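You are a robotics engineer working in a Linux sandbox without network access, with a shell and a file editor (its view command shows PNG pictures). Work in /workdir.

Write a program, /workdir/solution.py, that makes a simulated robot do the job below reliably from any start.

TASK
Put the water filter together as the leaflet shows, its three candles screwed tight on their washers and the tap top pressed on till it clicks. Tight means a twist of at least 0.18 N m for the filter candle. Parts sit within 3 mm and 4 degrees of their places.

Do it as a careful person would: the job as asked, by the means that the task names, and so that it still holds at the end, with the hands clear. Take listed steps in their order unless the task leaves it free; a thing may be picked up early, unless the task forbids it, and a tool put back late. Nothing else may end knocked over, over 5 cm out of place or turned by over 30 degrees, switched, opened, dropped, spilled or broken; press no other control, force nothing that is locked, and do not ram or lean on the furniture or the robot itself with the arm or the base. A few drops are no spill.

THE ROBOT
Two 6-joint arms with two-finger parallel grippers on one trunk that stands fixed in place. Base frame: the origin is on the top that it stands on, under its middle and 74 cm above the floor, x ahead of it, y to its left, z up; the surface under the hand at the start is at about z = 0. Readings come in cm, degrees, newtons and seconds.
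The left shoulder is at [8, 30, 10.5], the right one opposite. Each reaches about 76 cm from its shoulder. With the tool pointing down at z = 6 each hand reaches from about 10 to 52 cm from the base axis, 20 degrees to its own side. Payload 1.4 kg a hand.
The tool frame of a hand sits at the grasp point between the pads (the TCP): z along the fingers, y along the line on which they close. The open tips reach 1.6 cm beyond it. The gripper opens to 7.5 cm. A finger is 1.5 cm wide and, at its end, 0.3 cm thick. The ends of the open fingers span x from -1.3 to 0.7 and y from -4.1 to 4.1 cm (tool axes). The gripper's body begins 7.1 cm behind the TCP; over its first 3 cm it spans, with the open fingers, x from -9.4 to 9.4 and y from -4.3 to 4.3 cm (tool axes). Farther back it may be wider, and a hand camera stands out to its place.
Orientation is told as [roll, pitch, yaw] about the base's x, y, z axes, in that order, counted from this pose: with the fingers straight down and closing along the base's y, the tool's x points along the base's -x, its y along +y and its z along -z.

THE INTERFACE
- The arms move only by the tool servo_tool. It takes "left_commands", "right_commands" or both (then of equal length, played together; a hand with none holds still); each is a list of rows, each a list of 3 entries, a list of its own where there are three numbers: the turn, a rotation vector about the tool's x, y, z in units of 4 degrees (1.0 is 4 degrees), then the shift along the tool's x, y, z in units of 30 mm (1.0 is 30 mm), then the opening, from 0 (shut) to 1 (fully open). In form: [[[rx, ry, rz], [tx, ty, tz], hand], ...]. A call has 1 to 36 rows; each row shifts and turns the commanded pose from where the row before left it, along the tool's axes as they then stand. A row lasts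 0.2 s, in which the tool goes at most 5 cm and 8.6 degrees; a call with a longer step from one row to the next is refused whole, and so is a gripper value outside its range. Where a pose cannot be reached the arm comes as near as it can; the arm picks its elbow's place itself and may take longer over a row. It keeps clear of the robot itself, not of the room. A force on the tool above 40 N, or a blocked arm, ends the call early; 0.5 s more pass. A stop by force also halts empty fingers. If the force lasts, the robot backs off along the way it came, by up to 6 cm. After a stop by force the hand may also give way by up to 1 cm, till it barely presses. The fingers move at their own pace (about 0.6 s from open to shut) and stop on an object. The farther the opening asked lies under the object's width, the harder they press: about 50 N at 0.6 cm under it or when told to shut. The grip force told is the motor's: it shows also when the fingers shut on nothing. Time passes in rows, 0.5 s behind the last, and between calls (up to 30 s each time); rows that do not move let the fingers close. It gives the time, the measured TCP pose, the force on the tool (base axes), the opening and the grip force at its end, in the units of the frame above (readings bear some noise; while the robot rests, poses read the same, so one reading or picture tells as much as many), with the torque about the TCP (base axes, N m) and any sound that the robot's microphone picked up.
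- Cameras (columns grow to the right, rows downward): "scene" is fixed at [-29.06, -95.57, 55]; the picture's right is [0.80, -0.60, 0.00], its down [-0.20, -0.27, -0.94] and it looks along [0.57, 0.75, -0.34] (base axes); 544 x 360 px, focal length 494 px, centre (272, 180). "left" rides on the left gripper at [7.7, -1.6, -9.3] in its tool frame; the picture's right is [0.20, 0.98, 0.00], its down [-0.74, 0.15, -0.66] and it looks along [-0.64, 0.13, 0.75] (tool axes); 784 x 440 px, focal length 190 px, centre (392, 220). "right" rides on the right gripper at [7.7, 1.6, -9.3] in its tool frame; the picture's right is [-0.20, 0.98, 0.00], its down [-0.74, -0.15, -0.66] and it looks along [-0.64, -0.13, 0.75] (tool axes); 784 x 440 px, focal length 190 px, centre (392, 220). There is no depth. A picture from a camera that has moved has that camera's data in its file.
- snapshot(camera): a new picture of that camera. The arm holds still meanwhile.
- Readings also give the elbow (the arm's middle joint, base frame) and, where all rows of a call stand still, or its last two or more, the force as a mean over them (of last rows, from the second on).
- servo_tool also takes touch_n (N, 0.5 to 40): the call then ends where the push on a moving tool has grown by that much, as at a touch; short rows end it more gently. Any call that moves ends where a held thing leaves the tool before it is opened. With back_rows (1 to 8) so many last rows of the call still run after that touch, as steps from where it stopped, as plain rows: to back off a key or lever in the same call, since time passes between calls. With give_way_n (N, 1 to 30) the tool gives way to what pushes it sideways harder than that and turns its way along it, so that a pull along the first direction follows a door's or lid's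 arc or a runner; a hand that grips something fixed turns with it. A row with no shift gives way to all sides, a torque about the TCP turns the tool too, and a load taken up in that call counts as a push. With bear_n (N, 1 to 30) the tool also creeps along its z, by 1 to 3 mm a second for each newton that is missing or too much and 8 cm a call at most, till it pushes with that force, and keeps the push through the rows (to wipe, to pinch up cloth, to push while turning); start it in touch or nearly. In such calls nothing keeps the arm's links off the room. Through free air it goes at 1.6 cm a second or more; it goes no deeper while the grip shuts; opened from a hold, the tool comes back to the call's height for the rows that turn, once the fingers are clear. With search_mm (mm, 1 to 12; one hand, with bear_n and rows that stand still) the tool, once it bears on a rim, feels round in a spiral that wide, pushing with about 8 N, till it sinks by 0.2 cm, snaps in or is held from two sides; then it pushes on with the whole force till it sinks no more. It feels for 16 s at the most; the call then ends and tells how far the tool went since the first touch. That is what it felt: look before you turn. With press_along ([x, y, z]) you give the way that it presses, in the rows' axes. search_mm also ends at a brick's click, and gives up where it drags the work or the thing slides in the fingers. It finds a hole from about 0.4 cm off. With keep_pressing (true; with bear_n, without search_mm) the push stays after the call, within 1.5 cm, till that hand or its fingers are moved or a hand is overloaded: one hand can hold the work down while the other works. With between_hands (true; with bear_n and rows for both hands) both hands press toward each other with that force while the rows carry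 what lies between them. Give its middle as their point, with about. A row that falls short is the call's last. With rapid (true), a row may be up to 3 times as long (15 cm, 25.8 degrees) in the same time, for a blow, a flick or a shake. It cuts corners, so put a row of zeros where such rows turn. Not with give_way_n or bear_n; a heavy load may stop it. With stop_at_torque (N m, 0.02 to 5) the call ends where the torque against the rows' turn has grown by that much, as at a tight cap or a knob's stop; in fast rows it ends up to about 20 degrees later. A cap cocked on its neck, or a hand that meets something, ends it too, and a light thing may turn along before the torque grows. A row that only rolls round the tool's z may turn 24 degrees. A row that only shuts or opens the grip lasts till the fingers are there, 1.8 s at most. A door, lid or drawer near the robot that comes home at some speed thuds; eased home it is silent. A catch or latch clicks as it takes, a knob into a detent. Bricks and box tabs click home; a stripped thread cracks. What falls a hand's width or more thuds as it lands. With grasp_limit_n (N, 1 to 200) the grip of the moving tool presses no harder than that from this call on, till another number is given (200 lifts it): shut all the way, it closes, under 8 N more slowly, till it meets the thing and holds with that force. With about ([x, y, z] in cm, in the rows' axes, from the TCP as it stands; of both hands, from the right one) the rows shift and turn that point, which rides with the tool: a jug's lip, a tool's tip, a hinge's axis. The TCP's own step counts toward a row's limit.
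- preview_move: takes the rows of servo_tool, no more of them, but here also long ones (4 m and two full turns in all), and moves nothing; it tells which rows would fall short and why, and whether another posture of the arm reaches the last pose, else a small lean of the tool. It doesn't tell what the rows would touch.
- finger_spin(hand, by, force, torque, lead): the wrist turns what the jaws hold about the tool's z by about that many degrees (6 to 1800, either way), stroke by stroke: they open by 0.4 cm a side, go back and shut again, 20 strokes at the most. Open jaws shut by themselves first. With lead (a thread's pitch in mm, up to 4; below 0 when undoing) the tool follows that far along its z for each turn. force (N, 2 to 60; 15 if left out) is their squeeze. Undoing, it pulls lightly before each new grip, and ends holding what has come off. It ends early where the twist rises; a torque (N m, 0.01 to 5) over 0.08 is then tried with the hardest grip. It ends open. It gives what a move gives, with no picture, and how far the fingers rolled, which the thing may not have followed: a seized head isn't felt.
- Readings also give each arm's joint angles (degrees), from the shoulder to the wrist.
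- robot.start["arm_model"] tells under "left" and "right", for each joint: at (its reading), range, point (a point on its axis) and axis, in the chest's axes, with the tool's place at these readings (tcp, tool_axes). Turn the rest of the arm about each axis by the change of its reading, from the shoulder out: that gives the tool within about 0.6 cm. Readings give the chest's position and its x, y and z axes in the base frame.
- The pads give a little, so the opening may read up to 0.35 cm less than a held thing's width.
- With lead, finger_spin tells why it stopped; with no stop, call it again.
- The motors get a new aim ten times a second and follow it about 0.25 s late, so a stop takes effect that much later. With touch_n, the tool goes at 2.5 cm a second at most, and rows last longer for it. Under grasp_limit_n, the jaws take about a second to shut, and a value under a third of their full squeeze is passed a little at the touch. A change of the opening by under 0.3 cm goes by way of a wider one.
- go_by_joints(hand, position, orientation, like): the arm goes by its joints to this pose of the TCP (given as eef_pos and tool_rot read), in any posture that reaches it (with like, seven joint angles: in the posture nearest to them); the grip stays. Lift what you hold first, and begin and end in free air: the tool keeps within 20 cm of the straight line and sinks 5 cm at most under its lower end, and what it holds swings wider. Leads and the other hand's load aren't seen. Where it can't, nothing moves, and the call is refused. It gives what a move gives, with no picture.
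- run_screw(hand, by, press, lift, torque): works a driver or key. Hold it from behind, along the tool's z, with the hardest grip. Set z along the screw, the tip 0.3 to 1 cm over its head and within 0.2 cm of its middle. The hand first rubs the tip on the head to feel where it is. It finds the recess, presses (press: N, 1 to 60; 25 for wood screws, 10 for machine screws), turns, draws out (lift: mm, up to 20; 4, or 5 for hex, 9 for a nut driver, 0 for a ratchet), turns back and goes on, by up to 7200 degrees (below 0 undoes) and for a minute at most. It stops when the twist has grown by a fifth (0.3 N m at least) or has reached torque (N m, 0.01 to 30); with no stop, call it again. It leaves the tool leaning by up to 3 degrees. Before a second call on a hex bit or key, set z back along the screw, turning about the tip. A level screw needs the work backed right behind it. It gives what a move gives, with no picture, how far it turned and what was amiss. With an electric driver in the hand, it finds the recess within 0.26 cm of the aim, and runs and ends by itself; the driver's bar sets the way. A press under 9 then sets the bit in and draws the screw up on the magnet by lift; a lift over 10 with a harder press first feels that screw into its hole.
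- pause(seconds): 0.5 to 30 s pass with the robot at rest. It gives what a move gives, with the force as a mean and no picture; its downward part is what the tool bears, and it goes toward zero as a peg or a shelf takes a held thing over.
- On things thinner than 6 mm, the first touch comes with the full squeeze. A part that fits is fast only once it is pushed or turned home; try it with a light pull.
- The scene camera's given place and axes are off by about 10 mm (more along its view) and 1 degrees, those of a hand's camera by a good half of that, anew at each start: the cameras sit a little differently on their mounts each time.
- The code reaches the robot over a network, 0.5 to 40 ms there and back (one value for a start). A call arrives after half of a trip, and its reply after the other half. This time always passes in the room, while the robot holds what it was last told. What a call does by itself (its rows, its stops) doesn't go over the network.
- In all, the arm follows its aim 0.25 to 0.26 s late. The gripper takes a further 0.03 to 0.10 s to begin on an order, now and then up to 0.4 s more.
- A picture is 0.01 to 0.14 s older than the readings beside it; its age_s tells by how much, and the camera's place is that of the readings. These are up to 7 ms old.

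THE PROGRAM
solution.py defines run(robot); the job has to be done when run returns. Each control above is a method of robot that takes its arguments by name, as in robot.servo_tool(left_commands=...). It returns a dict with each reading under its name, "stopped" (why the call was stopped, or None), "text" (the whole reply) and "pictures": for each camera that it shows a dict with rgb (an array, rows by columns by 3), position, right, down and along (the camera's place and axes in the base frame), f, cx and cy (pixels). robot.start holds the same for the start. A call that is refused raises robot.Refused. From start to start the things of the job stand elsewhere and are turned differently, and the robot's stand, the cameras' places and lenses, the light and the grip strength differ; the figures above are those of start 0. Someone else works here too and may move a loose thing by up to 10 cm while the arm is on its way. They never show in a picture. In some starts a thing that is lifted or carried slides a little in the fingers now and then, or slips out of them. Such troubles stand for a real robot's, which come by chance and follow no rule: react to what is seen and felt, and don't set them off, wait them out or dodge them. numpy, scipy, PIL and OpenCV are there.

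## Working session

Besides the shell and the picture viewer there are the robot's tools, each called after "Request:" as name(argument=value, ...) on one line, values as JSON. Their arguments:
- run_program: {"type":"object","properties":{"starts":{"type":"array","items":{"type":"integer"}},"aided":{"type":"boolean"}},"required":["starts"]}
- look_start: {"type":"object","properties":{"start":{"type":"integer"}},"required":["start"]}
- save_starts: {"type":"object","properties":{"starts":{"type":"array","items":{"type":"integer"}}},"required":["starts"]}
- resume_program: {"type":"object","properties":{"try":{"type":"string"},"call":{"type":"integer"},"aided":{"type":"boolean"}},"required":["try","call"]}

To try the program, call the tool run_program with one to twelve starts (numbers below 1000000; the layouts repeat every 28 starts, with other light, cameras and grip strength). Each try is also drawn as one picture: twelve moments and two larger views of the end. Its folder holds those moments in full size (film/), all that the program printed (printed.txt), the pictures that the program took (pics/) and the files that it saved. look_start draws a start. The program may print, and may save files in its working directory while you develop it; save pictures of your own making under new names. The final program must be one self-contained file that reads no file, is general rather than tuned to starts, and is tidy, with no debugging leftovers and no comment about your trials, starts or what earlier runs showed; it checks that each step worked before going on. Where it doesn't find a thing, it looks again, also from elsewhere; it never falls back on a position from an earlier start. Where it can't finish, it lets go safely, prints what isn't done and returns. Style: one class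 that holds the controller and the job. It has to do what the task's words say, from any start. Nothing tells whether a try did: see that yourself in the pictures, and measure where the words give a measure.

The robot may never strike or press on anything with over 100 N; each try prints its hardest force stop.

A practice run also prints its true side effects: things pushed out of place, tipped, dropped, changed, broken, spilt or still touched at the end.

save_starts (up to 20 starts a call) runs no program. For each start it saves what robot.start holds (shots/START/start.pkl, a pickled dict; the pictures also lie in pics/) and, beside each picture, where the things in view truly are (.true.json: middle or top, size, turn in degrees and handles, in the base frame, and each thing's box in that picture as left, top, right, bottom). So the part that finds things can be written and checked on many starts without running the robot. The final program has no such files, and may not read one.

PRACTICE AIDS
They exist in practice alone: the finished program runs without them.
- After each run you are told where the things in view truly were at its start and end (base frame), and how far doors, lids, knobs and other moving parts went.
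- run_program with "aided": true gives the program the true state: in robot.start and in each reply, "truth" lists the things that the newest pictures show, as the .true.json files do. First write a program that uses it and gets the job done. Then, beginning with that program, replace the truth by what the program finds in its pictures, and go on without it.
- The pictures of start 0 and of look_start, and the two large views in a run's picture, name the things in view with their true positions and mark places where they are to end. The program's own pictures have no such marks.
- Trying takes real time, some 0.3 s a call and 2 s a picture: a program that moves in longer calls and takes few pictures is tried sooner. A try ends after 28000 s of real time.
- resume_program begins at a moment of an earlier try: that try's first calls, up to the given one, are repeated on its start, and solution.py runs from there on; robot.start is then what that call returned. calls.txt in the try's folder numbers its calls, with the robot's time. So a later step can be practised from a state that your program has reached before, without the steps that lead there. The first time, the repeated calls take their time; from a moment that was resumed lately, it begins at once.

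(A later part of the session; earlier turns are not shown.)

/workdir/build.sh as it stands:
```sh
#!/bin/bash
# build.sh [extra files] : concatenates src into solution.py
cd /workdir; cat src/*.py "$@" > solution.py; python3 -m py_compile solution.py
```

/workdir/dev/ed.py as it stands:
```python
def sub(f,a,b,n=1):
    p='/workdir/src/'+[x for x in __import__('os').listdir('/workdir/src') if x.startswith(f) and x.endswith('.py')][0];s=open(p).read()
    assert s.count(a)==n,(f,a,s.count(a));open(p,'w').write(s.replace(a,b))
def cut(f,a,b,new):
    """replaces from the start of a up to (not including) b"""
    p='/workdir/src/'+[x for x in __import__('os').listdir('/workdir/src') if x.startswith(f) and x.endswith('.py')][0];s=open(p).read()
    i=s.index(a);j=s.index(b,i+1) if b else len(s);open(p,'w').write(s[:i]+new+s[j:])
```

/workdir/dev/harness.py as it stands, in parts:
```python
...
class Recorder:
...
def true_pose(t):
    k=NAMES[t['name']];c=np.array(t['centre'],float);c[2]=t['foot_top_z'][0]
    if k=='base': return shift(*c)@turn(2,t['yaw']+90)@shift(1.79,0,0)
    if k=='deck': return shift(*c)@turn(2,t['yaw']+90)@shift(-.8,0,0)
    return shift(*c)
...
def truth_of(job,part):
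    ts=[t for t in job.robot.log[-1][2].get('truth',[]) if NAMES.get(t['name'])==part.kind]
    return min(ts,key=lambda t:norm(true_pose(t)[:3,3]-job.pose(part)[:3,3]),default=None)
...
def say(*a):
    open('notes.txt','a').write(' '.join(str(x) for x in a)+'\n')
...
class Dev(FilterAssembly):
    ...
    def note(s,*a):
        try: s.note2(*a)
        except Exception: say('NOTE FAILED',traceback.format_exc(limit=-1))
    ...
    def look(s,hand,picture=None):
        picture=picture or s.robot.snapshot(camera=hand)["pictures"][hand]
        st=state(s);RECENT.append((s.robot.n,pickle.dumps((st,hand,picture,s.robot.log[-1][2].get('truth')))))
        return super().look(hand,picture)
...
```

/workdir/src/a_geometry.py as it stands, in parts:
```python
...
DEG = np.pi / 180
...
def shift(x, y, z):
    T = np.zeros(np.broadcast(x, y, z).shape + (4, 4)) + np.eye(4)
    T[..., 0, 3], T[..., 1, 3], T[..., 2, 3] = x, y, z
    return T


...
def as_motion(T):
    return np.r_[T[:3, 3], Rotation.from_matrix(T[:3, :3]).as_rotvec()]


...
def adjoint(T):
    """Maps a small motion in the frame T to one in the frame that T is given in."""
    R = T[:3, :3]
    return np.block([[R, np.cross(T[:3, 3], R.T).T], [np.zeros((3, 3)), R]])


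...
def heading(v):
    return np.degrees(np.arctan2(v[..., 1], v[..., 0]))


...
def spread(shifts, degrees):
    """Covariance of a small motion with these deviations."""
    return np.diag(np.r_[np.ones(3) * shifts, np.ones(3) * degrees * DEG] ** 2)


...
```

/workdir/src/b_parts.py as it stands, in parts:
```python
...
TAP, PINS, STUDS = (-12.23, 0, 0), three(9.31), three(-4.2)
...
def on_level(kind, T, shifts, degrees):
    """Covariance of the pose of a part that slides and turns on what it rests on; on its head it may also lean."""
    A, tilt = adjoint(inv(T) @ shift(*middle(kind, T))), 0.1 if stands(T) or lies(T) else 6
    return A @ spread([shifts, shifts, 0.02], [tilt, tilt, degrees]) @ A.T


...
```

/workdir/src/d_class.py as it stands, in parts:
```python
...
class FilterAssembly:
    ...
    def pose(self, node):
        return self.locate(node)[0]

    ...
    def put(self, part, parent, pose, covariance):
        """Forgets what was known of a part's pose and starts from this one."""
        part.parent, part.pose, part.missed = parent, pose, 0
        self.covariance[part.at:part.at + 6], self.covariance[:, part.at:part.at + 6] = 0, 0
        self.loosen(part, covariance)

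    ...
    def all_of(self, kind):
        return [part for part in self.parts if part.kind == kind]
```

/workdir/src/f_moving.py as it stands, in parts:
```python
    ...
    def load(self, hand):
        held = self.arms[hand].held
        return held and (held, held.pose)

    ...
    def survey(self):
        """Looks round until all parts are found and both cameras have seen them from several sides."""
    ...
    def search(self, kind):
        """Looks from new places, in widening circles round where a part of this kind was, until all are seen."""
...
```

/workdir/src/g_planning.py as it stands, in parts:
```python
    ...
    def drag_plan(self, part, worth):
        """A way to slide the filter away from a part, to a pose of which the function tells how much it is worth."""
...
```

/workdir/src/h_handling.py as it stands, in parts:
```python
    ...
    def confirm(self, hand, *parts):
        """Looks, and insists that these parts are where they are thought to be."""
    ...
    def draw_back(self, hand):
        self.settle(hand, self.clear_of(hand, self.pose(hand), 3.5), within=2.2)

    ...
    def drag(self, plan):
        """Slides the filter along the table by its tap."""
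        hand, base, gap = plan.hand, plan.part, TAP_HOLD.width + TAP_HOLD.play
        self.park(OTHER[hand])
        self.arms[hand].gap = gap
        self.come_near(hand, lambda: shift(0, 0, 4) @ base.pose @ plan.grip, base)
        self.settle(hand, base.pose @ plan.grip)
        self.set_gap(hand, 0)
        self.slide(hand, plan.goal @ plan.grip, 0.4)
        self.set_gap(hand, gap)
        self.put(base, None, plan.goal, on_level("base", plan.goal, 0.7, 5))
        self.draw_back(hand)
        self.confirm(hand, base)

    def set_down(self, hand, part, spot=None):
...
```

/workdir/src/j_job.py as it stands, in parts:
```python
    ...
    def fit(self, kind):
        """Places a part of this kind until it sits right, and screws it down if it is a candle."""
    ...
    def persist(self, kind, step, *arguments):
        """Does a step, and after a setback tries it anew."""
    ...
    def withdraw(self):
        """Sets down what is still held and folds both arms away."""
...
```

```bash
cd /workdir; cat src/d_class.py src/b_parts.py; cat dev/mc2.py; cat dev/s.sh
```

```text
# ---------------------------------------------------------------- the job

class Setback(Exception):
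    """A step did not work out; the graver that is, the less often it is tried again."""

    def __init__(self, message, gravity=1, regrip=False):
        super().__init__(message)
        self.gravity, self.regrip = gravity, regrip


STRAY = 13  # How far from where it was a lost part is first looked for.
ARM_ERRORS = 48  # Six terms for each of the six joints, then small motions of the arm's foot and of its tool.
STATE_SIZE = 2 * (ARM_ERRORS + 6) + 6 * sum(COUNTS.values())


class FilterAssembly:
    """Estimates the scene, moves the arms and does the steps of the leaflet.

    Cameras and parts have a pose in the frame of their parent (a hand, a part, or None for the room) and a
    place, "at", in the filter's state. The other fields of a part are told at new_part.
    """

    def __init__(self, robot):
        self.robot, self.reply, self.heard = robot, robot.start, ""
        self.covariance = np.zeros((STATE_SIZE, STATE_SIZE))
        self.arms, self.parts, self.sightings, self.round = {}, [], [], 0
        for number, hand in enumerate(SIDES):
            at, picture = number * (ARM_ERRORS + 6), robot.start["pictures"][hand]
            read = self.read_pose(hand)
            lens = shift(*picture["position"])
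            lens[:3, :3] = Rotation.from_matrix(np.c_[picture["right"], picture["down"], picture["along"]]).as_matrix()
            camera = Record(parent=hand, pose=inv(read) @ lens, at=at + ARM_ERRORS, found=False)
            self.arms[hand] = Record(at=at, errors=np.zeros(ARM_ERRORS), camera=camera, aim=read, trim=np.zeros(6),
                                     q=joint_angles(hand, read), slack=np.zeros(6), gap=FULL_GAP, held=None,
                                     hold=None, parked=PARKED[hand], refused=np.zeros((0, 6)), stumbles=[],
                                     casts=np.ones((3, 3)))
            self.covariance[at:at + 36, at:at + 36] = np.diag(JOINT_ERRORS.ravel() ** 2)
            self.loosen(Record(at=at + 36), spread(0.4, 0.8))
            self.loosen(Record(at=at + 42), spread(0.3, 1.5))
            self.loosen(camera, spread([0.4, 0.4, 0.7], 0.45))
        self.footprints, self.coverage = np.zeros(TABLE.shape[:2], bool), np.zeros(TABLE.shape[:2])
        self.table = (TABLE[..., 0] < 76).astype("f4")
        self.wall, self.clutter, self.room, self.sought, self.stray = None, None, None, [], FAR
        self.rng = np.random.default_rng(0)

    # ------------------------------------------------------------ the estimate

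    def read_pose(self, hand):
        roll, pitch, yaw = self.reply[hand + "_tool_rot"]
        return shift(*self.reply[hand + "_eef_pos"]) @ turn(2, yaw) @ turn(1, pitch) @ turn(0, roll) @ DOWN

    def true_frames(self, hand, q, slack=0):
        """Where the joints and the tool really are when the joints read q."""
        errors = self.arms[hand].errors
        foot = shoulder(hand) @ as_pose(errors[36:42]) @ inv(shoulder(hand))
        frames = link_frames(hand, q + (joint_error_terms(hand, q, slack) * errors[:36].reshape(6, 6)).sum(-2))
        frames[6] = frames[6] @ as_pose(errors[42:])
        return [foot @ T for T in frames]

    def joints_for(self, hand, T):
        """The joint readings at which the tool really is at T."""
        read = T
        for _ in range(2):
            q = joint_angles(hand, read)
            read = link_frames(hand, q)[6] @ inv(self.true_frames(hand, q)[6]) @ T
        return joint_angles(hand, read)

    def locate(self, node):
        """Pose of a hand, camera or part (None: the room), and its small motion by the state's errors."""
        if node is None:
            return np.eye(4), np.zeros((6, STATE_SIZE))
        if not isinstance(node, str):
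            T, J = self.locate(node.parent)
            T = T @ node.pose
            J[:, node.at:node.at + 6] += adjoint(T)
            return T, J
        arm, J = self.arms[node], np.zeros((6, STATE_SIZE))
        frames = self.true_frames(node, arm.q, arm.slack)
        by_joints = joint_twists(frames).T[:, None] * joint_error_terms(node, arm.q, arm.slack)
        J[:, arm.at:arm.at + ARM_ERRORS] = np.c_[by_joints.reshape(6, 36), adjoint(shoulder(node)), adjoint(frames[6])]
        return frames[6], J

    def pose(self, node):
        return self.locate(node)[0]

    def relative(self, node, origin):
        """Like locate, but seen from another node, with the small motion in the node's own frame."""
        (T, J), (T0, J0) = self.locate(node), self.locate(origin)
        return inv(T0) @ T, adjoint(inv(T)) @ (J - J0)

    def learn(self, J, matrix, vector):
        """Kalman update with information on the small motion J @ errors."""
        PJ = self.covariance @ J.T
        gain = PJ @ inv(np.eye(len(J)) + matrix @ J @ PJ)
        step = gain @ vector
        self.covariance -= gain @ matrix @ PJ.T
        self.covariance = (self.covariance + self.covariance.T) / 2
        for arm in self.arms.values():
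            arm.errors += step[arm.at:arm.at + ARM_ERRORS]
        for node in self.parts + [arm.camera for arm in self.arms.values()]:
            node.pose = node.pose @ as_pose(step[node.at:node.at + 6])

    def loosen(self, node, covariance):
        self.covariance[node.at:node.at + 6, node.at:node.at + 6] += covariance

    def put(self, part, parent, pose, covariance):
        """Forgets what was known of a part's pose and starts from this one."""
        part.parent, part.pose, part.missed = parent, pose, 0
        self.covariance[part.at:part.at + 6], self.covariance[:, part.at:part.at + 6] = 0, 0
        self.loosen(part, covariance)

    def attach(self, part, parent):
        """From now on the part moves with this parent."""
        part.pose, J = self.relative(part, parent)
        A = np.eye(STATE_SIZE)
        A[part.at:part.at + 6] = J
        part.parent, self.covariance = parent, A @ self.covariance @ A.T

    def take_reading(self, reply, hand, path):
        """Follows an arm that was led along these joint angles and has come to rest."""
        self.reply, self.heard, arm = reply, self.heard + (reply.get("heard") or ""), self.arms[hand]
        q = joint_angles(hand, self.read_pose(hand))
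        if abs(q - arm.q).max() > 0.15 or len(path) > 2:
            for change in np.diff([arm.q, *path[:-2], q], axis=0):
                arm.slack = np.clip(arm.slack + change / 0.3, -1, 1)
            kept, drift = 0.9 * np.exp(-abs(q - arm.q).max() / 25), slice(arm.at + 30, arm.at + 36)
            arm.errors[30:36] *= kept
            self.covariance[drift] *= kept
            self.covariance[:, drift] *= kept
            self.covariance[drift, drift] += (1 - kept ** 2) * np.diag(JOINT_DRIFT ** 2)
        arm.q = q

    def new_part(self, kind):
        """A part that has not been seen before.

        seat: where it has been fitted. missed: how many looks have not shown it where it should be.
        upset: how many tries are left to tell whether it still stands. fell: it has dropped from the hand.
        sureness: how much better its way of resting explains the pictures than the opposite way.
        twist: the torque (N m) with which a candle was last turned.
        """
        free = set(range(2 * (ARM_ERRORS + 6), STATE_SIZE, 6)) - {part.at for part in self.parts}
        return Record(kind=kind, at=min(free), parent=None, pose=np.eye(4), seat=None, missed=0,
                      upset=min(self.round, 1), fell=False, sureness=0, twist=0, tight=False)

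    def all_of(self, kind):
        return [part for part in self.parts if part.kind == kind]


# ---------------------------------------------------------------- the parts

WOOD, WALL, WHITE, BLUE, RED, BLACK, GREY, CREAM, SHADE, VAGUE, CLEAR = range(11)
COLOURS = np.array([(130, 108, 86), (125, 126, 118), (185, 183, 177), (50, 85, 150), (170, 40, 35), (35, 35, 37),
                    (85, 85, 88), (175, 165, 143), (105, 105, 103), [np.nan] * 3, (24, 62, 165)])
TRANSMISSION = np.array([0.66, 0.79, 0.88])


def lathe(profile, at=(0, 0, 0), axis=(0, 0, 1)):
    """Cone bands (origin, axis, r0, z0, r1, z1, colour) through points (r, z[, colour from here on])."""
    bands, colour = [], None
    for a, b in zip(profile, profile[1:]):
        colour = a[2] if len(a) > 2 else colour
        bands.append([*at, *axis, *a[:2], *b[:2], colour])
    return np.array(bands, float)


def three(radius):
    return [turn(2, a)[:3, 0] * radius for a in (0, 120, 240)]


TAP, PINS, STUDS = (-12.23, 0, 0), three(9.31), three(-4.2)
SHAPES = {
    "base": np.vstack([
        lathe([(0, 0, WHITE), (8.55, 0), (7.96, 4.95), (0, 4.95)]),
        lathe([(7.96, 4.95, CLEAR), (7.96, 15.93)]),
        lathe([(0, 4.13, WHITE), (.48, 4.13), (.66, 5.55), (.91, 5.55), (1.11, 5.85), (1.11, 6.77), (1.36, 6.77),
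               (1.36, 7.07), (1.11, 7.07), (1.11, 7.97), (1.01, 8.07), (.73, 8.07, SHADE), (.68, 6.3), (0, 6.3)], TAP),
        lathe([(1.26, 8, WHITE), (1.26, 8.3), (.64, 8.3), (.64, 11.1)], (0, 0, 6.1), (-1, 0, 0)),
        *[lathe([(.28, 15.94, BLUE), (.28, 17.1), (.1, 17.35), (0, 17.35)], p) for p in PINS],
        *[lathe([(0, 15.2, VAGUE), (1.45, 15.2), (1.45, 15.94), (.8, 15.94, WHITE), (0, 15.94)], p * .98)
          for p in PINS]]),
    "deck": np.vstack([
        lathe([(0, 0, WHITE), (7.6, 0), (7.6, .65), (8.39, .65), (8.39, 2.07), (8.14, 2.07), (8.14, 1.1),
               (.69, 1.1), (.69, 4.04), (.59, 4.14), (0, 4.14)]),
        *[lathe([(.81, 1.1, GREY), (.81, 2.58), (.59, 2.83), (0, 2.83)], p) for p in STUDS],
        *[lathe([(.4, .76, WHITE), (.85, .76), (.85, 1.14), (.4, 1.14), (.4, .76)], p) for p in PINS]]),
    "lid": lathe([(3.62, .6, BLUE), (7.5, .6), (7.5, 0), (7.6, 0), (7.6, .6), (8.16, .6), (8.16, .89), (4, 1.3),
                  (4, 2.57), (3.62, 2.57), (3.62, .6)]),
    "cap": lathe([(0, 0, BLUE), (2.8, 0), (2.8, .7), (4.09, .7), (4.09, .9), (1.06, 1.1), (1.06, 2.73),
                  (.91, 2.88), (0, 2.88)]),
    "candle": lathe([(0, 0, BLUE), (2.26, 0), (2.36, .1), (2.36, 1.17, CREAM), (2.29, 1.22), (2.29, 6.14),
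                     (1.99, 6.75), (1.37, 6.75, BLUE), (1.37, 8.14), (1.17, 8.34), (0, 8.34)]),
    "strainer": lathe([(0, 0, WHITE), (3.3, 0), (3.3, 1.73), (3.99, 1.73), (3.99, 2.72), (3.15, 2.72, SHADE),
                       (3.15, .46), (0, .46)]),
    "tap top": lathe([(0, 0, BLUE), (1.44, 0), (1.49, .05), (1.49, 2.46), (1.34, 2.61), (.75, 2.61), (.75, 3),
                      (.6, 3.15), (0, 3.15)]),
    "washer": lathe([(.89, 0, BLACK), (1.8, 0), (1.8, .7), (.89, .7), (.89, 0)]),
    "seal": lathe([(0, 0, RED), (.49, 0), (.64, .15), (.64, 2.51), (0, 2.51)]),
    "tank": lathe([(7.89, 0, CLEAR), (7.89, 11.15)]),
}
COUNTS = {kind: 3 if kind in ("washer", "candle") else 1 for kind in SHAPES}
# The angle after which a part looks the same again, for those that are not simply round.
PERIODS = {"base": 360, "deck": 120}
# A part shows from above as a ring: colour, height, inner and outer radius.
MARKS = {"base": ("pale", 4.95, 0, 8), "deck": ("white", 1.6, 0, 8.4), "lid": ("blue", 1.1, 3.6, 8.2),
         "cap": ("blue", 1, 0, 4.1), "candle": ("blue", 7.6, 0, 1.5), "strainer": ("white", 2.2, 2.5, 4),
         "tap top": ("blue", 1.5, 0, 1.7), "washer": ("black", .4, .8, 1.8), "seal": ("red", 1.25, 0, .8),
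         "tank": ("tinted", 5.6, 0, 8)}
# The parts that may come to lie on their sides, and how they show then.
FALLEN_MARKS = {"seal": ("red", .9, 0, 1), "tap top": ("blue", 1.5, 0, 1.8), "candle": ("cream", 3, 0, 2.8)}
# What the hand must keep clear of, as upright rings: x, y, inner and outer radius, bottom, top.
SOLIDS = {kind: np.array(rings, float) for kind, rings in {
    "base": [(0, 0, -9, 8.5, 0, 5), (0, 0, 7.8, 8.1, 5, 16), (-12.23, 0, -9, 1.3, 4.1, 8.1),
             (-9.5, 0, -9, 1.3, 4.9, 7.3), *[(x, y, -9, 1, 15.2, 17.5) for x, y, _ in PINS]],
    "deck": [(0, 0, -9, 8.4, 0, 1.1), (0, 0, 8.1, 8.4, 1.1, 2.1), (0, 0, -9, .7, 1.1, 4.2),
             *[(x, y, -9, .8, 1.1, 2.85) for x, y, _ in STUDS], *[(x, y, -9, .9, .7, 1.2) for x, y, _ in PINS]],
    "lid": [(0, 0, 3.6, 8.2, 0, 1.2), (0, 0, 3.6, 4, 1.2, 2.7)],
    "cap": [(0, 0, -9, 4.1, 0, 1.1), (0, 0, -9, 1.1, 1.1, 3)],
    "candle": [(0, 0, -9, 2.35, 0, 6.75), (0, 0, -9, 1.4, 6.75, 8.4)],
    "strainer": [(0, 0, -9, 3.3, 0, .5), (0, 0, 3.1, 4, .5, 2.8)],
    "tap top": [(0, 0, -9, 1.5, 0, 3.2)],
    "washer": [(0, 0, -9, 1.8, 0, .8)],
    "seal": [(0, 0, -9, .65, 0, 2.5)],
    "tank": [(0, 0, 7.75, 8, 0, 11.2)],
}.items()}


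def bounding_ball(kind):
    rings = SOLIDS[kind]
    half = rings[:, 5].max() / 2
    return np.array([0, 0, half]), np.hypot((norm(rings[:, :2], axis=1) + rings[:, 3]).max(), half) + 0.1


def lies(T):
    return lean(T) > 60


def stands(T):
    return T[2, 2] > 0.5


def squared(T):
    """The pose without its small tilt and its turn about its own axis."""
    return shift(*T[:3, 3]) @ (turn(2, heading(T[:2, 2])) @ turn(1, 90) if lies(T) else turn(1, 180 * (T[2, 2] < 0)))


def middle(kind, T):
    return apply(T, bounding_ball(kind)[0])


def on_table(kind, poses):
    """Poses of a part that is turned like this and touches the table, with its middle over the origin."""
    centre, upward = bounding_ball(kind)[0], abs(poses[:, 2, 2])
    height = centre[2] * upward + SOLIDS[kind][0, 3] * np.sqrt(np.maximum(1 - upward ** 2, 0))
    return shift(0, 0, height) @ shift(*-(poses[:, :3, :3] @ centre + poses[:, :3, 3]).T) @ poses


def rests(kind):
    """The poses in which a part may come to rest: upright, on its head, or lying any way."""
    return on_table(kind, np.array([np.eye(4), turn(1, 180), *turn(2, np.arange(0, 360, 15)) @ turn(1, 90)]))


def on_level(kind, T, shifts, degrees):
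    """Covariance of the pose of a part that slides and turns on what it rests on; on its head it may also lean."""
    A, tilt = adjoint(inv(T) @ shift(*middle(kind, T))), 0.1 if stands(T) or lies(T) else 6
    return A @ spread([shifts, shifts, 0.02], [tilt, tilt, degrees]) @ A.T


def solids(kind, T):
    """The upright rings that a part at this pose fills."""
    rings = SOLIDS[kind]
    if lies(T):
        radius, length = rings[0, 3], rings[:, 5].max()
        return np.array([(x, y, -9, radius, z - radius, z + radius)
                         for x, y, z in apply(T, np.linspace((0, 0, 0.1 * length), (0, 0, 0.85 * length), 3))])
    return np.c_[apply(T, rings[:, :3] * [1, 1, 0])[:, :2], rings[:, 2:4], rings[:, 4:] + T[2, 3] * stands(T)]


def part_spheres(kind):
    """Small spheres on the rims of a part that is carried."""
    circles = [(x, y, outer, z) for x, y, _, outer, bottom, top in SOLIDS[kind] if outer > 0.82 or not x
               for z in np.linspace(bottom, top, 2 + int((top - bottom) / 3))]
    return np.array([(x + (r - 0.1) * np.cos(a), y + (r - 0.1) * np.sin(a), z, 0.1) for x, y, r, z in circles
                     for a in np.linspace(0, 2 * np.pi, 4 + int(3 * r), endpoint=False)])


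def make_hold(radius, low, width, play, skew=0, ahead=0.0):
    """How a part is held: the radius of the pinched wall (0: across its middle), the height of the fingertips, the
    width between them, how much wider they come and go, how askew they may close, and how far past its middle."""
    return Record(radius=radius, low=low, width=width, play=play, skew=skew, ahead=ahead)


HOLDS = {"seal": make_hold(0, 1.6, 1.28, 1.6, skew=20), "tap top": make_hold(0, 1.0, 2.98, 1.6, skew=14),
         "deck": make_hold(0, 2.2, 1.38, 1.8), "washer": make_hold(0, .12, 3.6, 1.5),
         "candle": make_hold(0, 7.0, 2.74, 1.6, skew=6), "tank": make_hold(7.89, 9.3, .3, 2.4, ahead=.4),
         "lid": make_hold(3.81, 1.45, .45, 2.0), "strainer": make_hold(3.57, 1.8, .85, 1.8),
         "cap": make_hold(0, 1.3, 2.12, 1.6)}
# How a part that has fallen over is held in order to be laid down another way.
SIDE_HOLDS = {"seal": make_hold(0, .12, 1.28, 2.0, skew=40), "tap top": make_hold(0, .7, 2.98, 1.8, skew=10),
              "candle": make_hold(0, 1.4, 4.58, 1.8, skew=12)}
# How the filter is held by its tap, with or without the tap top, in order to be slid along the table.
TAP_HOLD = make_hold(0, 6.4, 2.98, 1.6)
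# Where each part goes: on which part, at which height, from how far above that it must be led in,
# and how far it may be canted as it is put there, since it then drops flat by itself.
SEATS = {kind: Record(on=on, height=height, entry=entry, cant=cant) for kind, (on, height, entry, cant) in {
    "seal": ("base", 6.8, 1.3, 0), "tap top": ("base", 7.1, 2.25, 0), "deck": ("base", 15.3, 1.35, 0),
    "washer": ("deck", 1.1, 1.75, 0), "candle": ("deck", 2.5, .35, 0), "tank": ("deck", 1.1, 1.0, 0),
    "lid": ("tank", 10.55, .6, 4), "strainer": ("lid", .96, 1.65, 8), "cap": ("strainer", 2.12, .65, 12)}.items()}
LOOSE_FITS = ("strainer", "cap")
THREAD_END, PITCH = 1.9, 0.2
STEPS = ["seal", "tap top", "deck", *["washer"] * 3, *["candle"] * 3, "tank", "lid", "strainer", "cap"]
TILTS, YAWS = np.arange(-48, 73, 4.0), np.arange(-180, 180, 10.0)


def grip_pose(hold, tilt, side=1, roll=0):
    """The tool in the frame of the part that it holds, heading along that frame's x."""
    a = np.asarray(tilt) * DEG
    pinch = shift(hold.ahead, side * hold.radius, hold.low + 0.55 * abs(np.sin(a)) + 0.45 * np.cos(a))
    return pinch @ turn(0, roll) @ tool_pose(0, tilt) @ inv(PINCH)


def cant_worth(kind, cant):
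    """What is left of a grip's ease if the part has to drop flat from this cant."""
    return 1 - SOLIDS[kind][:, 3].max() ** 2 * cant / 500


def make_seat(on, place):
    return Record(on=on, place=place, pose=shift(*place))


def stances(hold, leaning):
    """The sides and rolls with which a part can be held, the plainest first."""
    rolls = np.array([0, -0.5, 0.5, -1, 1]) * hold.skew if leaning and hold.skew else [0]
    return grid([1, -1] if hold.radius else [1], rolls)
"""virtual planning after a part has come to rest near the base: mc2.py KIND N [seeds]"""
from mc import *
def one2(a):
    f,seed=a;job=fresh(f);rng=np.random.default_rng(seed);kind=sys.argv[1];base=job.all_of('base')[0]
    for k in STEPS[:STEPS.index(kind)]:
        seat=job.next_seat(k);p=[p for p in job.all_of(k) if not p.seat][0];job.put(p,seat.on,seat.pose,spread(.05,.2));p.seat=seat
    part=job.all_of(kind)[0]
    for _ in range(500):
        W=rests(kind);rest=W[rng.integers(2,len(W))] if kind in FALLEN_MARKS and rng.random()<.8 else W[0]
        T=base.pose@turn(2,rng.uniform(0,360))@shift(8.5+SOLIDS[kind][0,3]+rng.uniform(0,5),0,0);T=shift(*T[:2,3],0)@rest
        if gap(job,part,T)>.15: break
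    else: return a,None,['no room'],True
    part.pose=T;t=time.time();out=[];seat=job.next_seat(kind);ok=False;g=gap(job,part,T)
    for _ in range(6):
        seat=job.next_seat(kind);plan=job.direct_plan(part,seat)
        mv=job.easing_move(part,seat) if plan.ease<.7 else plan
        if mv.ease<max(plan.ease+.2,.15): ok=plan.ease>=.15;out.append(f'direct {plan.ease:.1f}');break
        out.append(f'mv {mv.part.kind} {mv.ease:.1f}')
        if getattr(mv,'goal',None) is not None: out[-1]+=str((mv.goal-base.pose)[:2,3].round(0));mv.part.pose=mv.goal
        elif mv.part is part: ok=True;break
        else: mv.part.pose=shift(*mv.spot,0)@turn(2,heading(mv.part.pose[:2,0]))
    d=middle(kind,T)-load_job(f).all_of('base')[0].pose[:3,3]
    return a,f'at {middle(kind,T)[:2].round(0)} dir {heading(d):.0f} gap {g:.1f} axis {heading(T[:2,2]) if lies(T) else np.nan:.0f}',out+[f'{time.time()-t:.0f}s'],ok
if __name__=='__main__':
    fs=layouts();n=int(sys.argv[2]);jobs=[(fs[s%28],s) for s in (range(n) if len(sys.argv)<4 else map(int,sys.argv[3:]))];bad=0;drags=0
    for (f,s),at,o,ok in Pool(2).imap(one2,jobs):
        bad+=not ok;drags+=any('base' in x for x in o)
        if not ok or len(sys.argv)>3: print(s,f[5:-9],at,' | '.join(o),flush=True)
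    print(sys.argv[1],bad,'of',len(jobs),'fail; drags',drags)
#!/bin/bash
# summary of setbacks for a batch
cd /workdir; for d in runs/$1_*; do echo "== $d $(tail -1 $d/printed.txt | cut -c1-100)"; grep -E "${2:-SETBACK|MOVED|LEANT|STOPPED [^N]}" $d/notes.txt | grep -v "STOPPED.*torque" | sed "s/'//g" | cut -c1-200; done
```

```bash
cd /workdir; cp -r src /tmp/src_bak10; cat > dev/_e.py <<'EOF'
from ed import *
sub('h','''        self.put(base, None, plan.goal, on_level("base", plan.goal, 0.7, 5))
        self.draw_back(hand)
        self.confirm(hand, base)
''','''        pivot = adjoint(shift(*TAP))
        self.put(base, None, plan.goal, pivot @ spread([0.4, 0.4, 0.02], [0.1, 0.1, 8]) @ pivot.T)
        self.draw_back(hand)
        self.look(hand)
        self.search("base")
''')
sub('h','''"""Slides the filter along the table by its tap."""''','''"""Slides the filter along the table by its tap, about which it may pivot in the fingers."""''')
EOF
(cd dev; python3 _e.py); cat > dev/x9.py <<'EOF'
@guarded
def run(robot,box):
    job=Dev(Recorder(robot));box.append(job)
    job.survey();base=job.all_of('base')[0]
    def force(way,yaw):
        T=base.pose;part=job.all_of('cap')[0]
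        def worth():
            m=as_motion(inv(T)@base.pose);return 1-abs(m[5]/DEG-yaw)/80-abs(norm(m[:2])-way)/8
        plan=job.drag_plan(part,worth);say('DRAGPLAN',plan.ease)
        if plan.ease>0:
            job.note('plan',plan);job.persist(None,job.drag,plan)
            t=truth_of(job,base);say('DRAGGED from',T[:2,3],round(heading(T[:2,0])),'goal',plan.goal[:2,3],round(heading(plan.goal[:2,0])),'est',base.pose[:2,3],round(heading(base.pose[:2,0])),'true',t and (true_pose(t)[:2,3],round(heading(true_pose(t)[:2,0])),t['tilt']))
    force(4,0)
    job.fit('seal');job.fit('tap top')
    force(7,24)
    job.withdraw()
EOF
./build.sh dev/harness.py dev/x9.py; cat runs/048_*123*/printed.txt | tail -20; ls runs | tail -20
```

```text
Setback: the seal is not where it was.
Setback: no hand can take the seal to its place.
Setback: no hand can take the seal to its place.
Setback: no hand can take the seal to its place.
Setback: no hand can take the seal to its place.
Setback: no hand can take the seal to its place.
Setback: no hand can take the seal to its place.
Setback: no hand can take the seal to its place.
Setback: no hand can take the seal to its place.
Setback: no hand can take the seal to its place.
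Not fitted: seal, tap top, deck, washer, washer, washer, candle, candle, candle, tank, lid, strainer, cap (no hand can take the seal to its place).
046_start106
046_start107
046_start108
046_start109
046_start110
046_start111
047_start665
048_start112
048_start113
048_start114
048_start115
048_start116
048_start117
048_start118
048_start119
048_start120
048_start121
048_start122
048_start123
049_start123
```

Request:
run_program(starts=[666,667,668,669], aided=true)

```text
start 666: the program ran to its end; ended at 162 s after 92 calls; force stops 0; side effects: none; picture: runs/050_start666/film.png
truly, at the start (base frame, cm): water filter base middle [36.0, 12.5, 8.8], turned -91.0 degrees; tap seal middle [26.3, -1.8, 1.3], turned 72.0 degrees; candle deck middle [27.6, 39.6, 2.1], turned -179.0 degrees; sealing washer middle [19.3, -7.1, 0.4], turned 44.0 degrees; sealing washer middle [6.8, 5.6, 0.4], turned -175.0 degrees; sealing washer middle [17.1, 2.5, 0.4], turned -27.0 degrees; upper tank middle [49.0, 35.1, 5.6], turned 104.0 degrees; filter lid middle [25.5, -20.5, 1.4], turned -90.0 degrees; strainer cup middle [42.1, -7.5, 1.4], turned -38.0 degrees; filler cap middle [41.4, -19.7, 1.5], turned -102.0 degrees; tap top middle [9.8, -13.0, 1.6], turned 39.0 degrees; filter candle middle [15.0, 24.5, 4.2], turned -66.0 degrees; filter candle middle [57.2, 18.8, 4.2], turned 139.0 degrees; filter candle middle [15.8, 10.5, 4.2], turned -16.0 degrees; idli mould middle [41.5, -37.3, 2.1], turned -110.0 degrees; idli mould middle [25.0, -38.3, 2.1], turned -55.0 degrees
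truly, at the end (base frame, cm): water filter base middle [35.9, 13.9, 8.8], turned -101.0 degrees; candle deck middle [27.6, 39.6, 2.1], turned -179.0 degrees; sealing washer middle [19.3, -7.1, 0.4], turned 44.0 degrees; sealing washer middle [6.8, 5.6, 0.4], turned -175.0 degrees; sealing washer middle [17.1, 2.5, 0.4], turned -27.0 degrees; upper tank middle [49.0, 35.1, 5.6], turned 104.0 degrees; filter lid middle [25.5, -20.5, 1.4], turned -90.0 degrees; strainer cup middle [42.1, -7.5, 1.4], turned -38.0 degrees; filler cap middle [41.4, -19.7, 1.5], turned -102.0 degrees; tap top middle [25.7, 15.9, 8.7], turned 147.0 degrees; filter candle middle [15.0, 24.5, 4.2], turned -66.0 degrees; filter candle middle [57.2, 18.8, 4.2], turned 139.0 degrees; filter candle middle [15.8, 10.5, 4.2], turned -16.0 degrees; idli mould middle [25.0, -38.3, 2.1], turned -55.0 degrees; idli mould middle [22.9, -54.0, 2.1], turned -90.0 degrees; steamer hood middle [46.0, -55.0, 8.8], turned -90.0 degrees

start 667: the program ran to its end; ended at 168 s after 92 calls; force stops 0; side effects: none; picture: runs/050_start667/film.png
truly, at the start (base frame, cm): water filter base middle [39.7, 15.0, 8.8], turned -90.0 degrees; tap seal middle [54.6, 5.5, 1.3], turned 156.0 degrees; candle deck middle [32.9, 44.5, 2.1], turned -90.0 degrees; sealing washer middle [17.2, 3.9, 0.4], turned 138.0 degrees; sealing washer middle [19.9, 19.2, 0.4], turned 51.0 degrees; sealing washer middle [30.0, -2.2, 0.4], turned -5.0 degrees; upper tank middle [53.6, 37.5, 5.6], turned -97.0 degrees; filter lid middle [31.8, -15.4, 1.4], turned -90.0 degrees; strainer cup middle [50.2, -3.2, 1.4], turned -90.0 degrees; filler cap middle [50.5, -14.4, 1.5], turned -93.0 degrees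; tap top middle [11.7, -13.0, 1.6], turned 151.0 degrees; filter candle middle [32.2, 30.3, 4.2], turned 161.0 degrees; filter candle middle [60.6, 23.3, 4.2], turned -109.0 degrees; idli mould middle [46.5, -32.3, 2.1], turned -110.0 degrees; idli mould middle [30.0, -33.3, 2.1], turned -55.0 degrees; steamer hood middle [51.0, -50.0, 8.8], turned -90.0 degrees
truly, at the end (base frame, cm): water filter base middle [41.8, 16.7, 8.8], turned -93.0 degrees; candle deck middle [32.9, 44.5, 2.1], turned -90.0 degrees; sealing washer middle [17.2, 3.9, 0.4], turned 138.0 degrees; sealing washer middle [19.9, 19.2, 0.4], turned 51.0 degrees; sealing washer middle [30.0, -2.2, 0.4], turned -5.0 degrees; upper tank middle [53.6, 37.5, 5.6], turned -97.0 degrees; filter lid middle [31.8, -15.4, 1.4], turned -90.0 degrees; strainer cup middle [50.2, -3.2, 1.4], turned -90.0 degrees; filler cap middle [50.5, -14.4, 1.5], turned -93.0 degrees; tap top middle [31.4, 17.3, 8.7], turned -109.0 degrees; filter candle middle [32.2, 30.3, 4.2], turned 161.0 degrees; filter candle middle [60.6, 23.3, 4.2], turned -109.0 degrees; idli mould middle [27.9, -49.0, 2.1], turned -90.0 degrees; idli mould middle [30.0, -33.3, 2.1], turned -55.0 degrees; post knob middle [23.0, -62.0, 1.1], turned -90.0 degrees; steamer hood middle [51.0, -50.0, 8.8], turned -90.0 degrees

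start 668: the program ran to its end; ended at 146 s after 77 calls; force stops 0; side effects: none; picture: runs/050_start668/film.png
truly, at the start (base frame, cm): water filter base middle [35.5, 4.2, 8.8], turned -96.0 degrees; tap seal middle [53.0, -22.4, 1.3], turned -109.0 degrees; candle deck middle [31.9, 35.2, 2.1], turned 94.0 degrees; sealing washer middle [17.1, -2.6, 0.4], turned 98.0 degrees; sealing washer middle [33.4, 20.8, 0.4], turned 166.0 degrees; upper tank middle [54.5, 30.3, 5.6], turned 27.0 degrees; filter lid middle [30.5, -25.5, 1.4], turned -90.0 degrees; strainer cup middle [45.3, -13.1, 1.4], turned -103.0 degrees; filler cap middle [44.2, -24.4, 1.5], turned -1.0 degrees; tap top middle [56.2, 12.1, 1.6], turned 81.0 degrees; filter candle middle [18.2, -18.8, 4.2], turned 4.0 degrees; filter candle middle [14.9, 16.5, 4.2], turned 123.0 degrees; filter candle middle [13.7, 8.4, 4.2], turned 76.0 degrees; idli mould middle [46.5, -42.3, 2.1], turned -110.0 degrees; idli mould middle [30.0, -43.3, 2.1], turned -55.0 degrees; water filter leaflet middle [67.1, -14.5, 13.3], turned -89.0 degrees
truly, at the end (base frame, cm): water filter base middle [37.3, 5.5, 8.8], turned -97.0 degrees; candle deck middle [31.9, 35.2, 2.1], turned 94.0 degrees; sealing washer middle [17.1, -2.6, 0.4], turned 98.0 degrees; sealing washer middle [33.4, 20.8, 0.4], turned 166.0 degrees; sealing washer middle [23.4, -10.9, 0.4], turned 124.0 degrees; upper tank middle [54.5, 30.3, 5.6], turned 27.0 degrees; filter lid middle [30.5, -25.5, 1.4], turned -90.0 degrees; strainer cup middle [45.3, -13.1, 1.4], turned -103.0 degrees; filler cap middle [44.2, -24.4, 1.5], turned -1.0 degrees; tap top middle [27.0, 6.8, 8.7], turned 95.0 degrees; filter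 candle middle [18.2, -18.8, 4.2], turned 4.0 degrees; filter candle middle [14.9, 16.5, 4.2], turned 123.0 degrees; filter candle middle [13.7, 8.4, 4.2], turned 76.0 degrees; idli mould middle [30.0, -43.3, 2.1], turned -55.0 degrees; idli mould middle [27.9, -59.0, 2.1], turned -90.0 degrees; idli mould middle [46.5, -42.3, 2.1], turned -110.0 degrees

start 669: the program ran to its end; ended at 141 s after 87 calls; force stops 0; side effects: none; picture: runs/050_start669/film.png
truly, at the start (base frame, cm): water filter base middle [41.6, 5.8, 8.8], turned -94.0 degrees; tap seal middle [59.2, 10.4, 1.3], turned -77.0 degrees; candle deck middle [24.0, 37.2, 2.1], turned -168.0 degrees; sealing washer middle [6.2, -11.3, 0.4], turned -155.0 degrees; sealing washer middle [24.8, -2.6, 0.4], turned 51.0 degrees; sealing washer middle [17.0, -12.5, 0.4], turned -64.0 degrees; upper tank middle [59.8, 31.1, 5.6], turned -128.0 degrees; filter lid middle [30.5, -25.5, 1.4], turned -90.0 degrees; strainer cup middle [35.9, -11.3, 1.4], turned -92.0 degrees; filler cap middle [49.1, -23.9, 1.5], turned -91.0 degrees; tap top middle [22.7, -10.2, 1.6], turned -96.0 degrees; filter candle middle [15.9, 21.1, 4.2], turned -129.0 degrees; filter candle middle [33.5, 20.6, 4.2], turned 107.0 degrees; filter candle middle [22.7, 6.4, 4.2], turned -83.0 degrees; idli mould middle [46.5, -42.3, 2.1], turned -110.0 degrees; idli mould middle [30.0, -43.3, 2.1], turned -55.0 degrees
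truly, at the end (base frame, cm): water filter base middle [46.1, 8.4, 8.8], turned -103.0 degrees; candle deck middle [24.0, 37.2, 2.1], turned -168.0 degrees; sealing washer middle [6.2, -11.3, 0.4], turned -155.0 degrees; sealing washer middle [24.8, -2.6, 0.4], turned 51.0 degrees; sealing washer middle [17.0, -12.5, 0.4], turned -64.0 degrees; upper tank middle [59.8, 31.1, 5.6], turned -128.0 degrees; filter lid middle [30.5, -25.5, 1.4], turned -90.0 degrees; strainer cup middle [35.9, -11.3, 1.4], turned -92.0 degrees; filler cap middle [49.1, -23.9, 1.5], turned -91.0 degrees; tap top middle [35.9, 10.7, 8.7], turned -41.0 degrees; filter candle middle [15.9, 21.1, 4.2], turned -129.0 degrees; filter candle middle [33.5, 20.6, 4.2], turned 107.0 degrees; filter candle middle [22.7, 6.4, 4.2], turned -83.0 degrees; idli mould middle [30.0, -43.3, 2.1], turned -55.0 degrees; idli mould middle [27.9, -59.0, 2.1], turned -90.0 degrees; idli mould middle [46.5, -42.3, 2.1], turned -110.0 degrees
```

```bash
cd /workdir; dev/s.sh 050 "SETBACK|DRAG|MOVED|LEANT|STOPPED [^N]|MISS"
```

```text
== runs/050_start666 
DRAGPLAN 0.9199999832618988
22 plan base [36.8 12.9  0. ] left 0.92 (DRAG, array([38.66, 16.43]), np.float64(-0.8715083158547876)) tilt 44 yaw -20 
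30 MOVED water filter base [36.0, 12.5, 8.8] [36.4, 13.5, 8.8] -92.0 -97.0 0 ([25.39, 14.24, 9.17], [21.29, -42.79, 35.47])
DRAGGED from [36.78 12.9 ] -1 goal [38.66 16.43] -1 est [37.3  13.82] -7 true (array([38.17, 13.35]), -8, 0)
67 MISS 0.64 [-0.2, 1.1, -0.7]
DRAGPLAN 0.836
83 plan base [37.4 13.7  0. ] left 0.84 (DRAG, array([36.69, 20.7 ]), np.float64(16.796938943226603)) tilt 52 yaw -10 
DRAGGED from [37.43 13.74] -7 goal [36.69 20.7 ] 17 est [37.03 14.25] -11 true (array([37.66, 13.56]), -11, 0)
== runs/050_start667 
DRAGPLAN 0.919999997371505
21 plan base [41.6 15.5 -0. ] left 0.92 (DRAG, array([42.84, 19.35]), np.float64(0.3046213851823866)) tilt 44 yaw -20 
30 MOVED water filter base [39.7, 15.0, 8.8] [39.7, 16.1, 8.8] -90.0 -96.0 0 ([29.18, 17.55, 7.8], [21.34, -42.9, 35.47])
DRAGGED from [41.63 15.54] 0 goal [42.84 19.35] 0 est [41.61 16.48] -5 true (array([41.48, 15.91]), -6, 0)
DRAGPLAN 0.836
83 plan base [41.5 16.5  0. ] left 0.84 (DRAG, array([43.72, 23.12]), np.float64(18.46937366037595)) tilt 60 yaw -20 
88 MOVED water filter base [39.7, 16.1, 8.8] [41.9, 16.6, 8.8] -96.0 -92.0 0 ([31.17, 17.24, 8.01], [21.32, -42.81, 35.49])
DRAGGED from [41.54 16.46] -6 goal [43.72 23.12] 18 est [43.74 17.72] -2 true (array([43.59, 16.61]), -3, 0)
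== runs/050_start668 
DRAGPLAN 0.9199999095937921
18 plan base [37.1  5.5  0. ] right 0.92 (DRAG, array([40.38,  7.86]), np.float64(-3.98876874963036)) tilt 48 yaw 30 
24 MOVED water filter base [35.5, 4.2, 8.8] [37.3, 5.4, 8.8] -96.0 -97.0 0 ([25.48, 35.23, 35.47], [27.4, 5.91, 8.25])
DRAGGED from [37.14  5.51] -4 goal [40.38  7.86] -4 est [39.    6.79] -5 true (array([39.08,  5.18]), -7, 0)
37 MISS 0.68 [-0.5, 0.6, -0.5]
62 MISS 0.79 [-1.2, 0.4, -0.4]
DRAGPLAN -9
== runs/050_start669 
DRAGPLAN 0.9199999988814512
16 plan base [43.5  6.5  0. ] left 0.92 (DRAG, array([45.01, 10.24]), np.float64(-2.074631998089548)) tilt 44 yaw -20 
24 MOVED water filter base [41.6, 5.7, 8.8] [41.6, 6.8, 8.8] -94.0 -100.0 0 ([31.09, 8.39, 8.87], [21.25, -42.83, 35.58])
DRAGGED from [43.48  6.55] -2 goal [45.01 10.24] -2 est [43.31  7.69] -9 true (array([43.36,  6.59]), -10, 0)
DRAGPLAN 0.5599998591565313
78 plan base [43.4  7.6  0. ] left 0.56 (DRAG, array([49.27, 11.39]), np.float64(-8.873662337614972)) tilt 56 yaw -20 
83 MOVED water filter base [41.6, 6.9, 8.8] [46.1, 8.3, 8.8] -100.0 -103.0 0 ([35.26, 10.93, 9.03], [21.26, -42.82, 35.55])
DRAGGED from [43.36  7.63] -9 goal [49.27 11.39] -9 est [47.9   9.29] -11 true (array([47.84,  8.  ]), -13, 0)
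```

```bash
cd /workdir; python3 - <<'EOF'
import pickle,numpy as np
for r,ns in (('050_start666',range(27,32)),('050_start666',range(86,92)),('050_start669',range(80,86)),('050_start668',range(21,27))):
    log=pickle.load(open(f'runs/{r}/log.pkl','rb'))
    print(r)
    for n in ns:
        name,kw,rep=log[n]
        if name!='servo_tool': continue
        h='left' if 'left_commands' in kw else 'right'
        b=[t for t in rep.get('truth',[]) if t['name']=='water filter base']
        print(n,h,len(kw[h+'_commands']),rep[h+'_eef_pos'],rep[h+'_tool_rot'],rep[h+'_contact_force'],rep[h+'_finger_gap'],b and (b[0]['centre'],b[0]['yaw'],b[0]['tilt']))
EOF
cat dev/mc.py | head -60
```

```text
050_start666
28 left 4 [24.63, 11.86, 9.24] [-3.4, -47.4, -19.3] [-0.8, -0.2, -0.3] 4.6 ([36.0, 12.5, 8.8], -91.0, 0)
29 left 1 [24.6, 11.82, 9.21] [-3.8, -47.3, -19.2] [-1.3, 1.5, 1.9] 2.77 ([36.0, 12.5, 8.8], -92.0, 0)
30 left 11 [25.39, 14.24, 9.17] [-6.6, -46.2, -21.5] [-4.9, -3.8, 3.2] 2.76 ([36.4, 13.5, 8.8], -97.0, 0)
31 left 1 [25.93, 14.87, 9.18] [-4.7, -46.7, -20.8] [-2.0, -2.2, 0.0] 4.58 ([36.4, 13.5, 8.8], -97.0, 0)
050_start666
86 left 5 [24.75, 14.12, 9.42] [-4.5, -54.8, -14.4] [0.5, -1.2, 1.2] 4.55 ([36.4, 13.6, 8.8], -98.0, 0)
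87 left 1 [24.74, 14.1, 9.37] [-5.1, -54.9, -13.9] [-0.5, -0.2, 0.6] 2.95 ([36.4, 13.6, 8.8], -98.0, 0)
88 left 10 [24.15, 14.63, 8.87] [-7.4, -52.2, 9.0] [-3.6, -2.6, 2.7] 2.95 ([35.9, 13.9, 8.8], -101.0, 0)
89 left 1 [24.26, 14.92, 8.84] [-8.4, -52.7, 11.6] [-0.5, -0.7, 0.5] 4.54 ([35.9, 13.9, 8.8], -101.0, 0)
90 left 4 [20.93, 14.5, 10.08] [-9.2, -51.8, 12.3] [1.0, 0.8, -0.6] 4.54 ([35.9, 13.9, 8.8], -101.0, 0)
050_start669
81 left 5 [30.41, 8.76, 9.16] [0.8, -58.3, -32.4] [-0.2, 0.2, 0.6] 4.61 ([41.6, 6.9, 8.8], -100.0, 0)
82 left 1 [30.37, 8.71, 9.16] [0.6, -58.3, -32.3] [-0.6, -0.4, 0.6] 2.94 ([41.6, 6.9, 8.8], -100.0, 0)
83 left 18 [35.26, 10.93, 9.03] [2.0, -58.3, -39.0] [-8.7, -1.8, 3.5] 2.94 ([46.1, 8.3, 8.8], -103.0, 0)
84 left 1 [35.69, 11.41, 8.85] [1.2, -58.1, -35.6] [-1.5, -1.4, 0.0] 4.53 ([46.1, 8.3, 8.8], -103.0, 0)
85 left 4 [32.86, 12.9, 10.17] [0.2, -52.0, -35.1] [-0.7, -0.8, -1.0] 4.55 ([46.1, 8.4, 8.8], -103.0, 0)
050_start668
22 right 4 [25.4, 4.53, 8.26] [-4.3, -46.9, 28.9] [-0.5, 0.6, -0.3] 4.59 ([35.5, 4.2, 8.8], -96.0, 0)
23 right 1 [25.49, 4.49, 8.25] [-4.5, -47.0, 29.1] [-1.0, 0.6, 1.0] 2.83 ([35.5, 4.2, 8.8], -96.0, 0)
24 right 10 [27.4, 5.91, 8.25] [-4.5, -44.6, 29.1] [-7.4, -4.5, 5.3] 2.83 ([37.3, 5.4, 8.8], -97.0, 0)
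25 right 1 [28.65, 6.37, 7.66] [-4.9, -45.8, 29.0] [-0.6, -0.9, 0.1] 4.62 ([37.3, 5.4, 8.8], -97.0, 0)
26 right 4 [25.97, 5.18, 8.98] [-4.8, -45.9, 29.1] [0.1, 0.4, 0.7] 4.62 ([37.3, 5.4, 8.8], -97.0, 0)
"""virtual planning after a part was slid by someone: mc.py KIND N"""
from lib import *
from multiprocessing import Pool
def gap(job,part,T):
    g=99
    for a in solids(part.kind,T):
        for o in job.parts:
            if o is part: continue
            for b in solids(o.kind,job.pose(o)):
                if a[4]<b[5] and b[4]<a[5]: g=min(g,norm(a[:2]-b[:2])-a[3]-b[3])
    room=distance_transform_edt((job.clutter==0)&(TABLE[...,1]<job.wall))
    c=(T[:2,3]-TABLE[0,0]).round().astype(int)
    g=min(g,room[c[0],c[1]]-SOLIDS[part.kind][0,3])
    for f in FEET: g=min(g,norm(T[:2,3]-f[:2])-f[3]-SOLIDS[part.kind][0,3])
    return g
def virtual(job,steps=STEPS):
    out=[]
    for kind in steps:
        for _ in range(5):
            seat=job.next_seat(kind)
            plan=max((job.direct_plan(p,seat) for p in job.all_of(kind) if not p.seat),key=lambda p:p.ease)
            if plan.ease>=.7 or _==4: break
            mv=job.easing_move(plan.part,seat)
            if mv.ease<max(plan.ease+.2,.15): break
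            out.append(f'{kind}({plan.ease:.1f}):mv {mv.part.kind} {mv.ease:.1f}')
            if getattr(mv,'goal',None) is not None: mv.part.pose=mv.goal
            elif mv.spot is None: return out+['side'],True
            else: mv.part.pose=shift(*mv.spot,0)@turn(2,heading(mv.part.pose[:2,0]))
        part=plan.part
        if plan.ease<.15:
            picks=[job.pick_eases(h,part).max() for h in SIDES];places=[job.seat_eases(h,part,seat).max() for h in SIDES]
            return out+[f'FAIL {kind} {job.pose(part)[:2,3].round(0)} pick {np.round(picks,1)} place {np.round(places,1)}'],False
        job.put(part,seat.on,seat.pose,spread(.05,.2));part.seat=seat
        if kind=='candle':
            w=max(job.best_stroke(h,part).worth for h in SIDES)
            if w<20: out.append(f'stroke {w:.0f}')
    return out,True
def fresh(f):
    job=load_job(f);job.table=(job.clutter==0).astype('f4')
    job.wall=min(job.wall,job.pose(job.all_of('base')[0])[1,3]+48)
    for h in SIDES: job.arms[h].q=PARKED[h];job.arms[h].refused=np.zeros((0,6));job.sought=[]
    return job
def one(a):
    f,seed=a;job=fresh(f);rng=np.random.default_rng(seed)
    part=job.all_of(sys.argv[1])[seed%COUNTS[sys.argv[1]]]
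    for _ in range(200):
        d=rng.uniform(5,10)*turn(2,rng.uniform(0,360))[:3,0];T=shift(*d)@part.pose@turn(2,rng.uniform(-9,9))
        if gap(job,part,T)>1: break
    else: return a,None,['no room'],True
    part.pose=T;t=time.time();o,ok=virtual(job)
    return a,T[:2,3].round(0),o+[f'{time.time()-t:.0f}s'],ok
def layouts():
    fs={}
    for f in sorted(glob.glob('runs/0[2-9][0-9]*/ck_0.pkl')):
        if f>'runs/021' and '023_start43' not in f and len(load_job(f).parts)==14: fs[int(f.split('start')[1].split('/')[0])%28]=f
    return fs
if __name__=='__main__':
    fs=layouts();n=int(sys.argv[2]);jobs=[(fs[s%28],s) for s in (range(n) if len(sys.argv)<4 else map(int,sys.argv[3:]))];bad=0
    for (f,s),at,o,ok in Pool(2).imap(one,jobs):
        bad+=not ok
```

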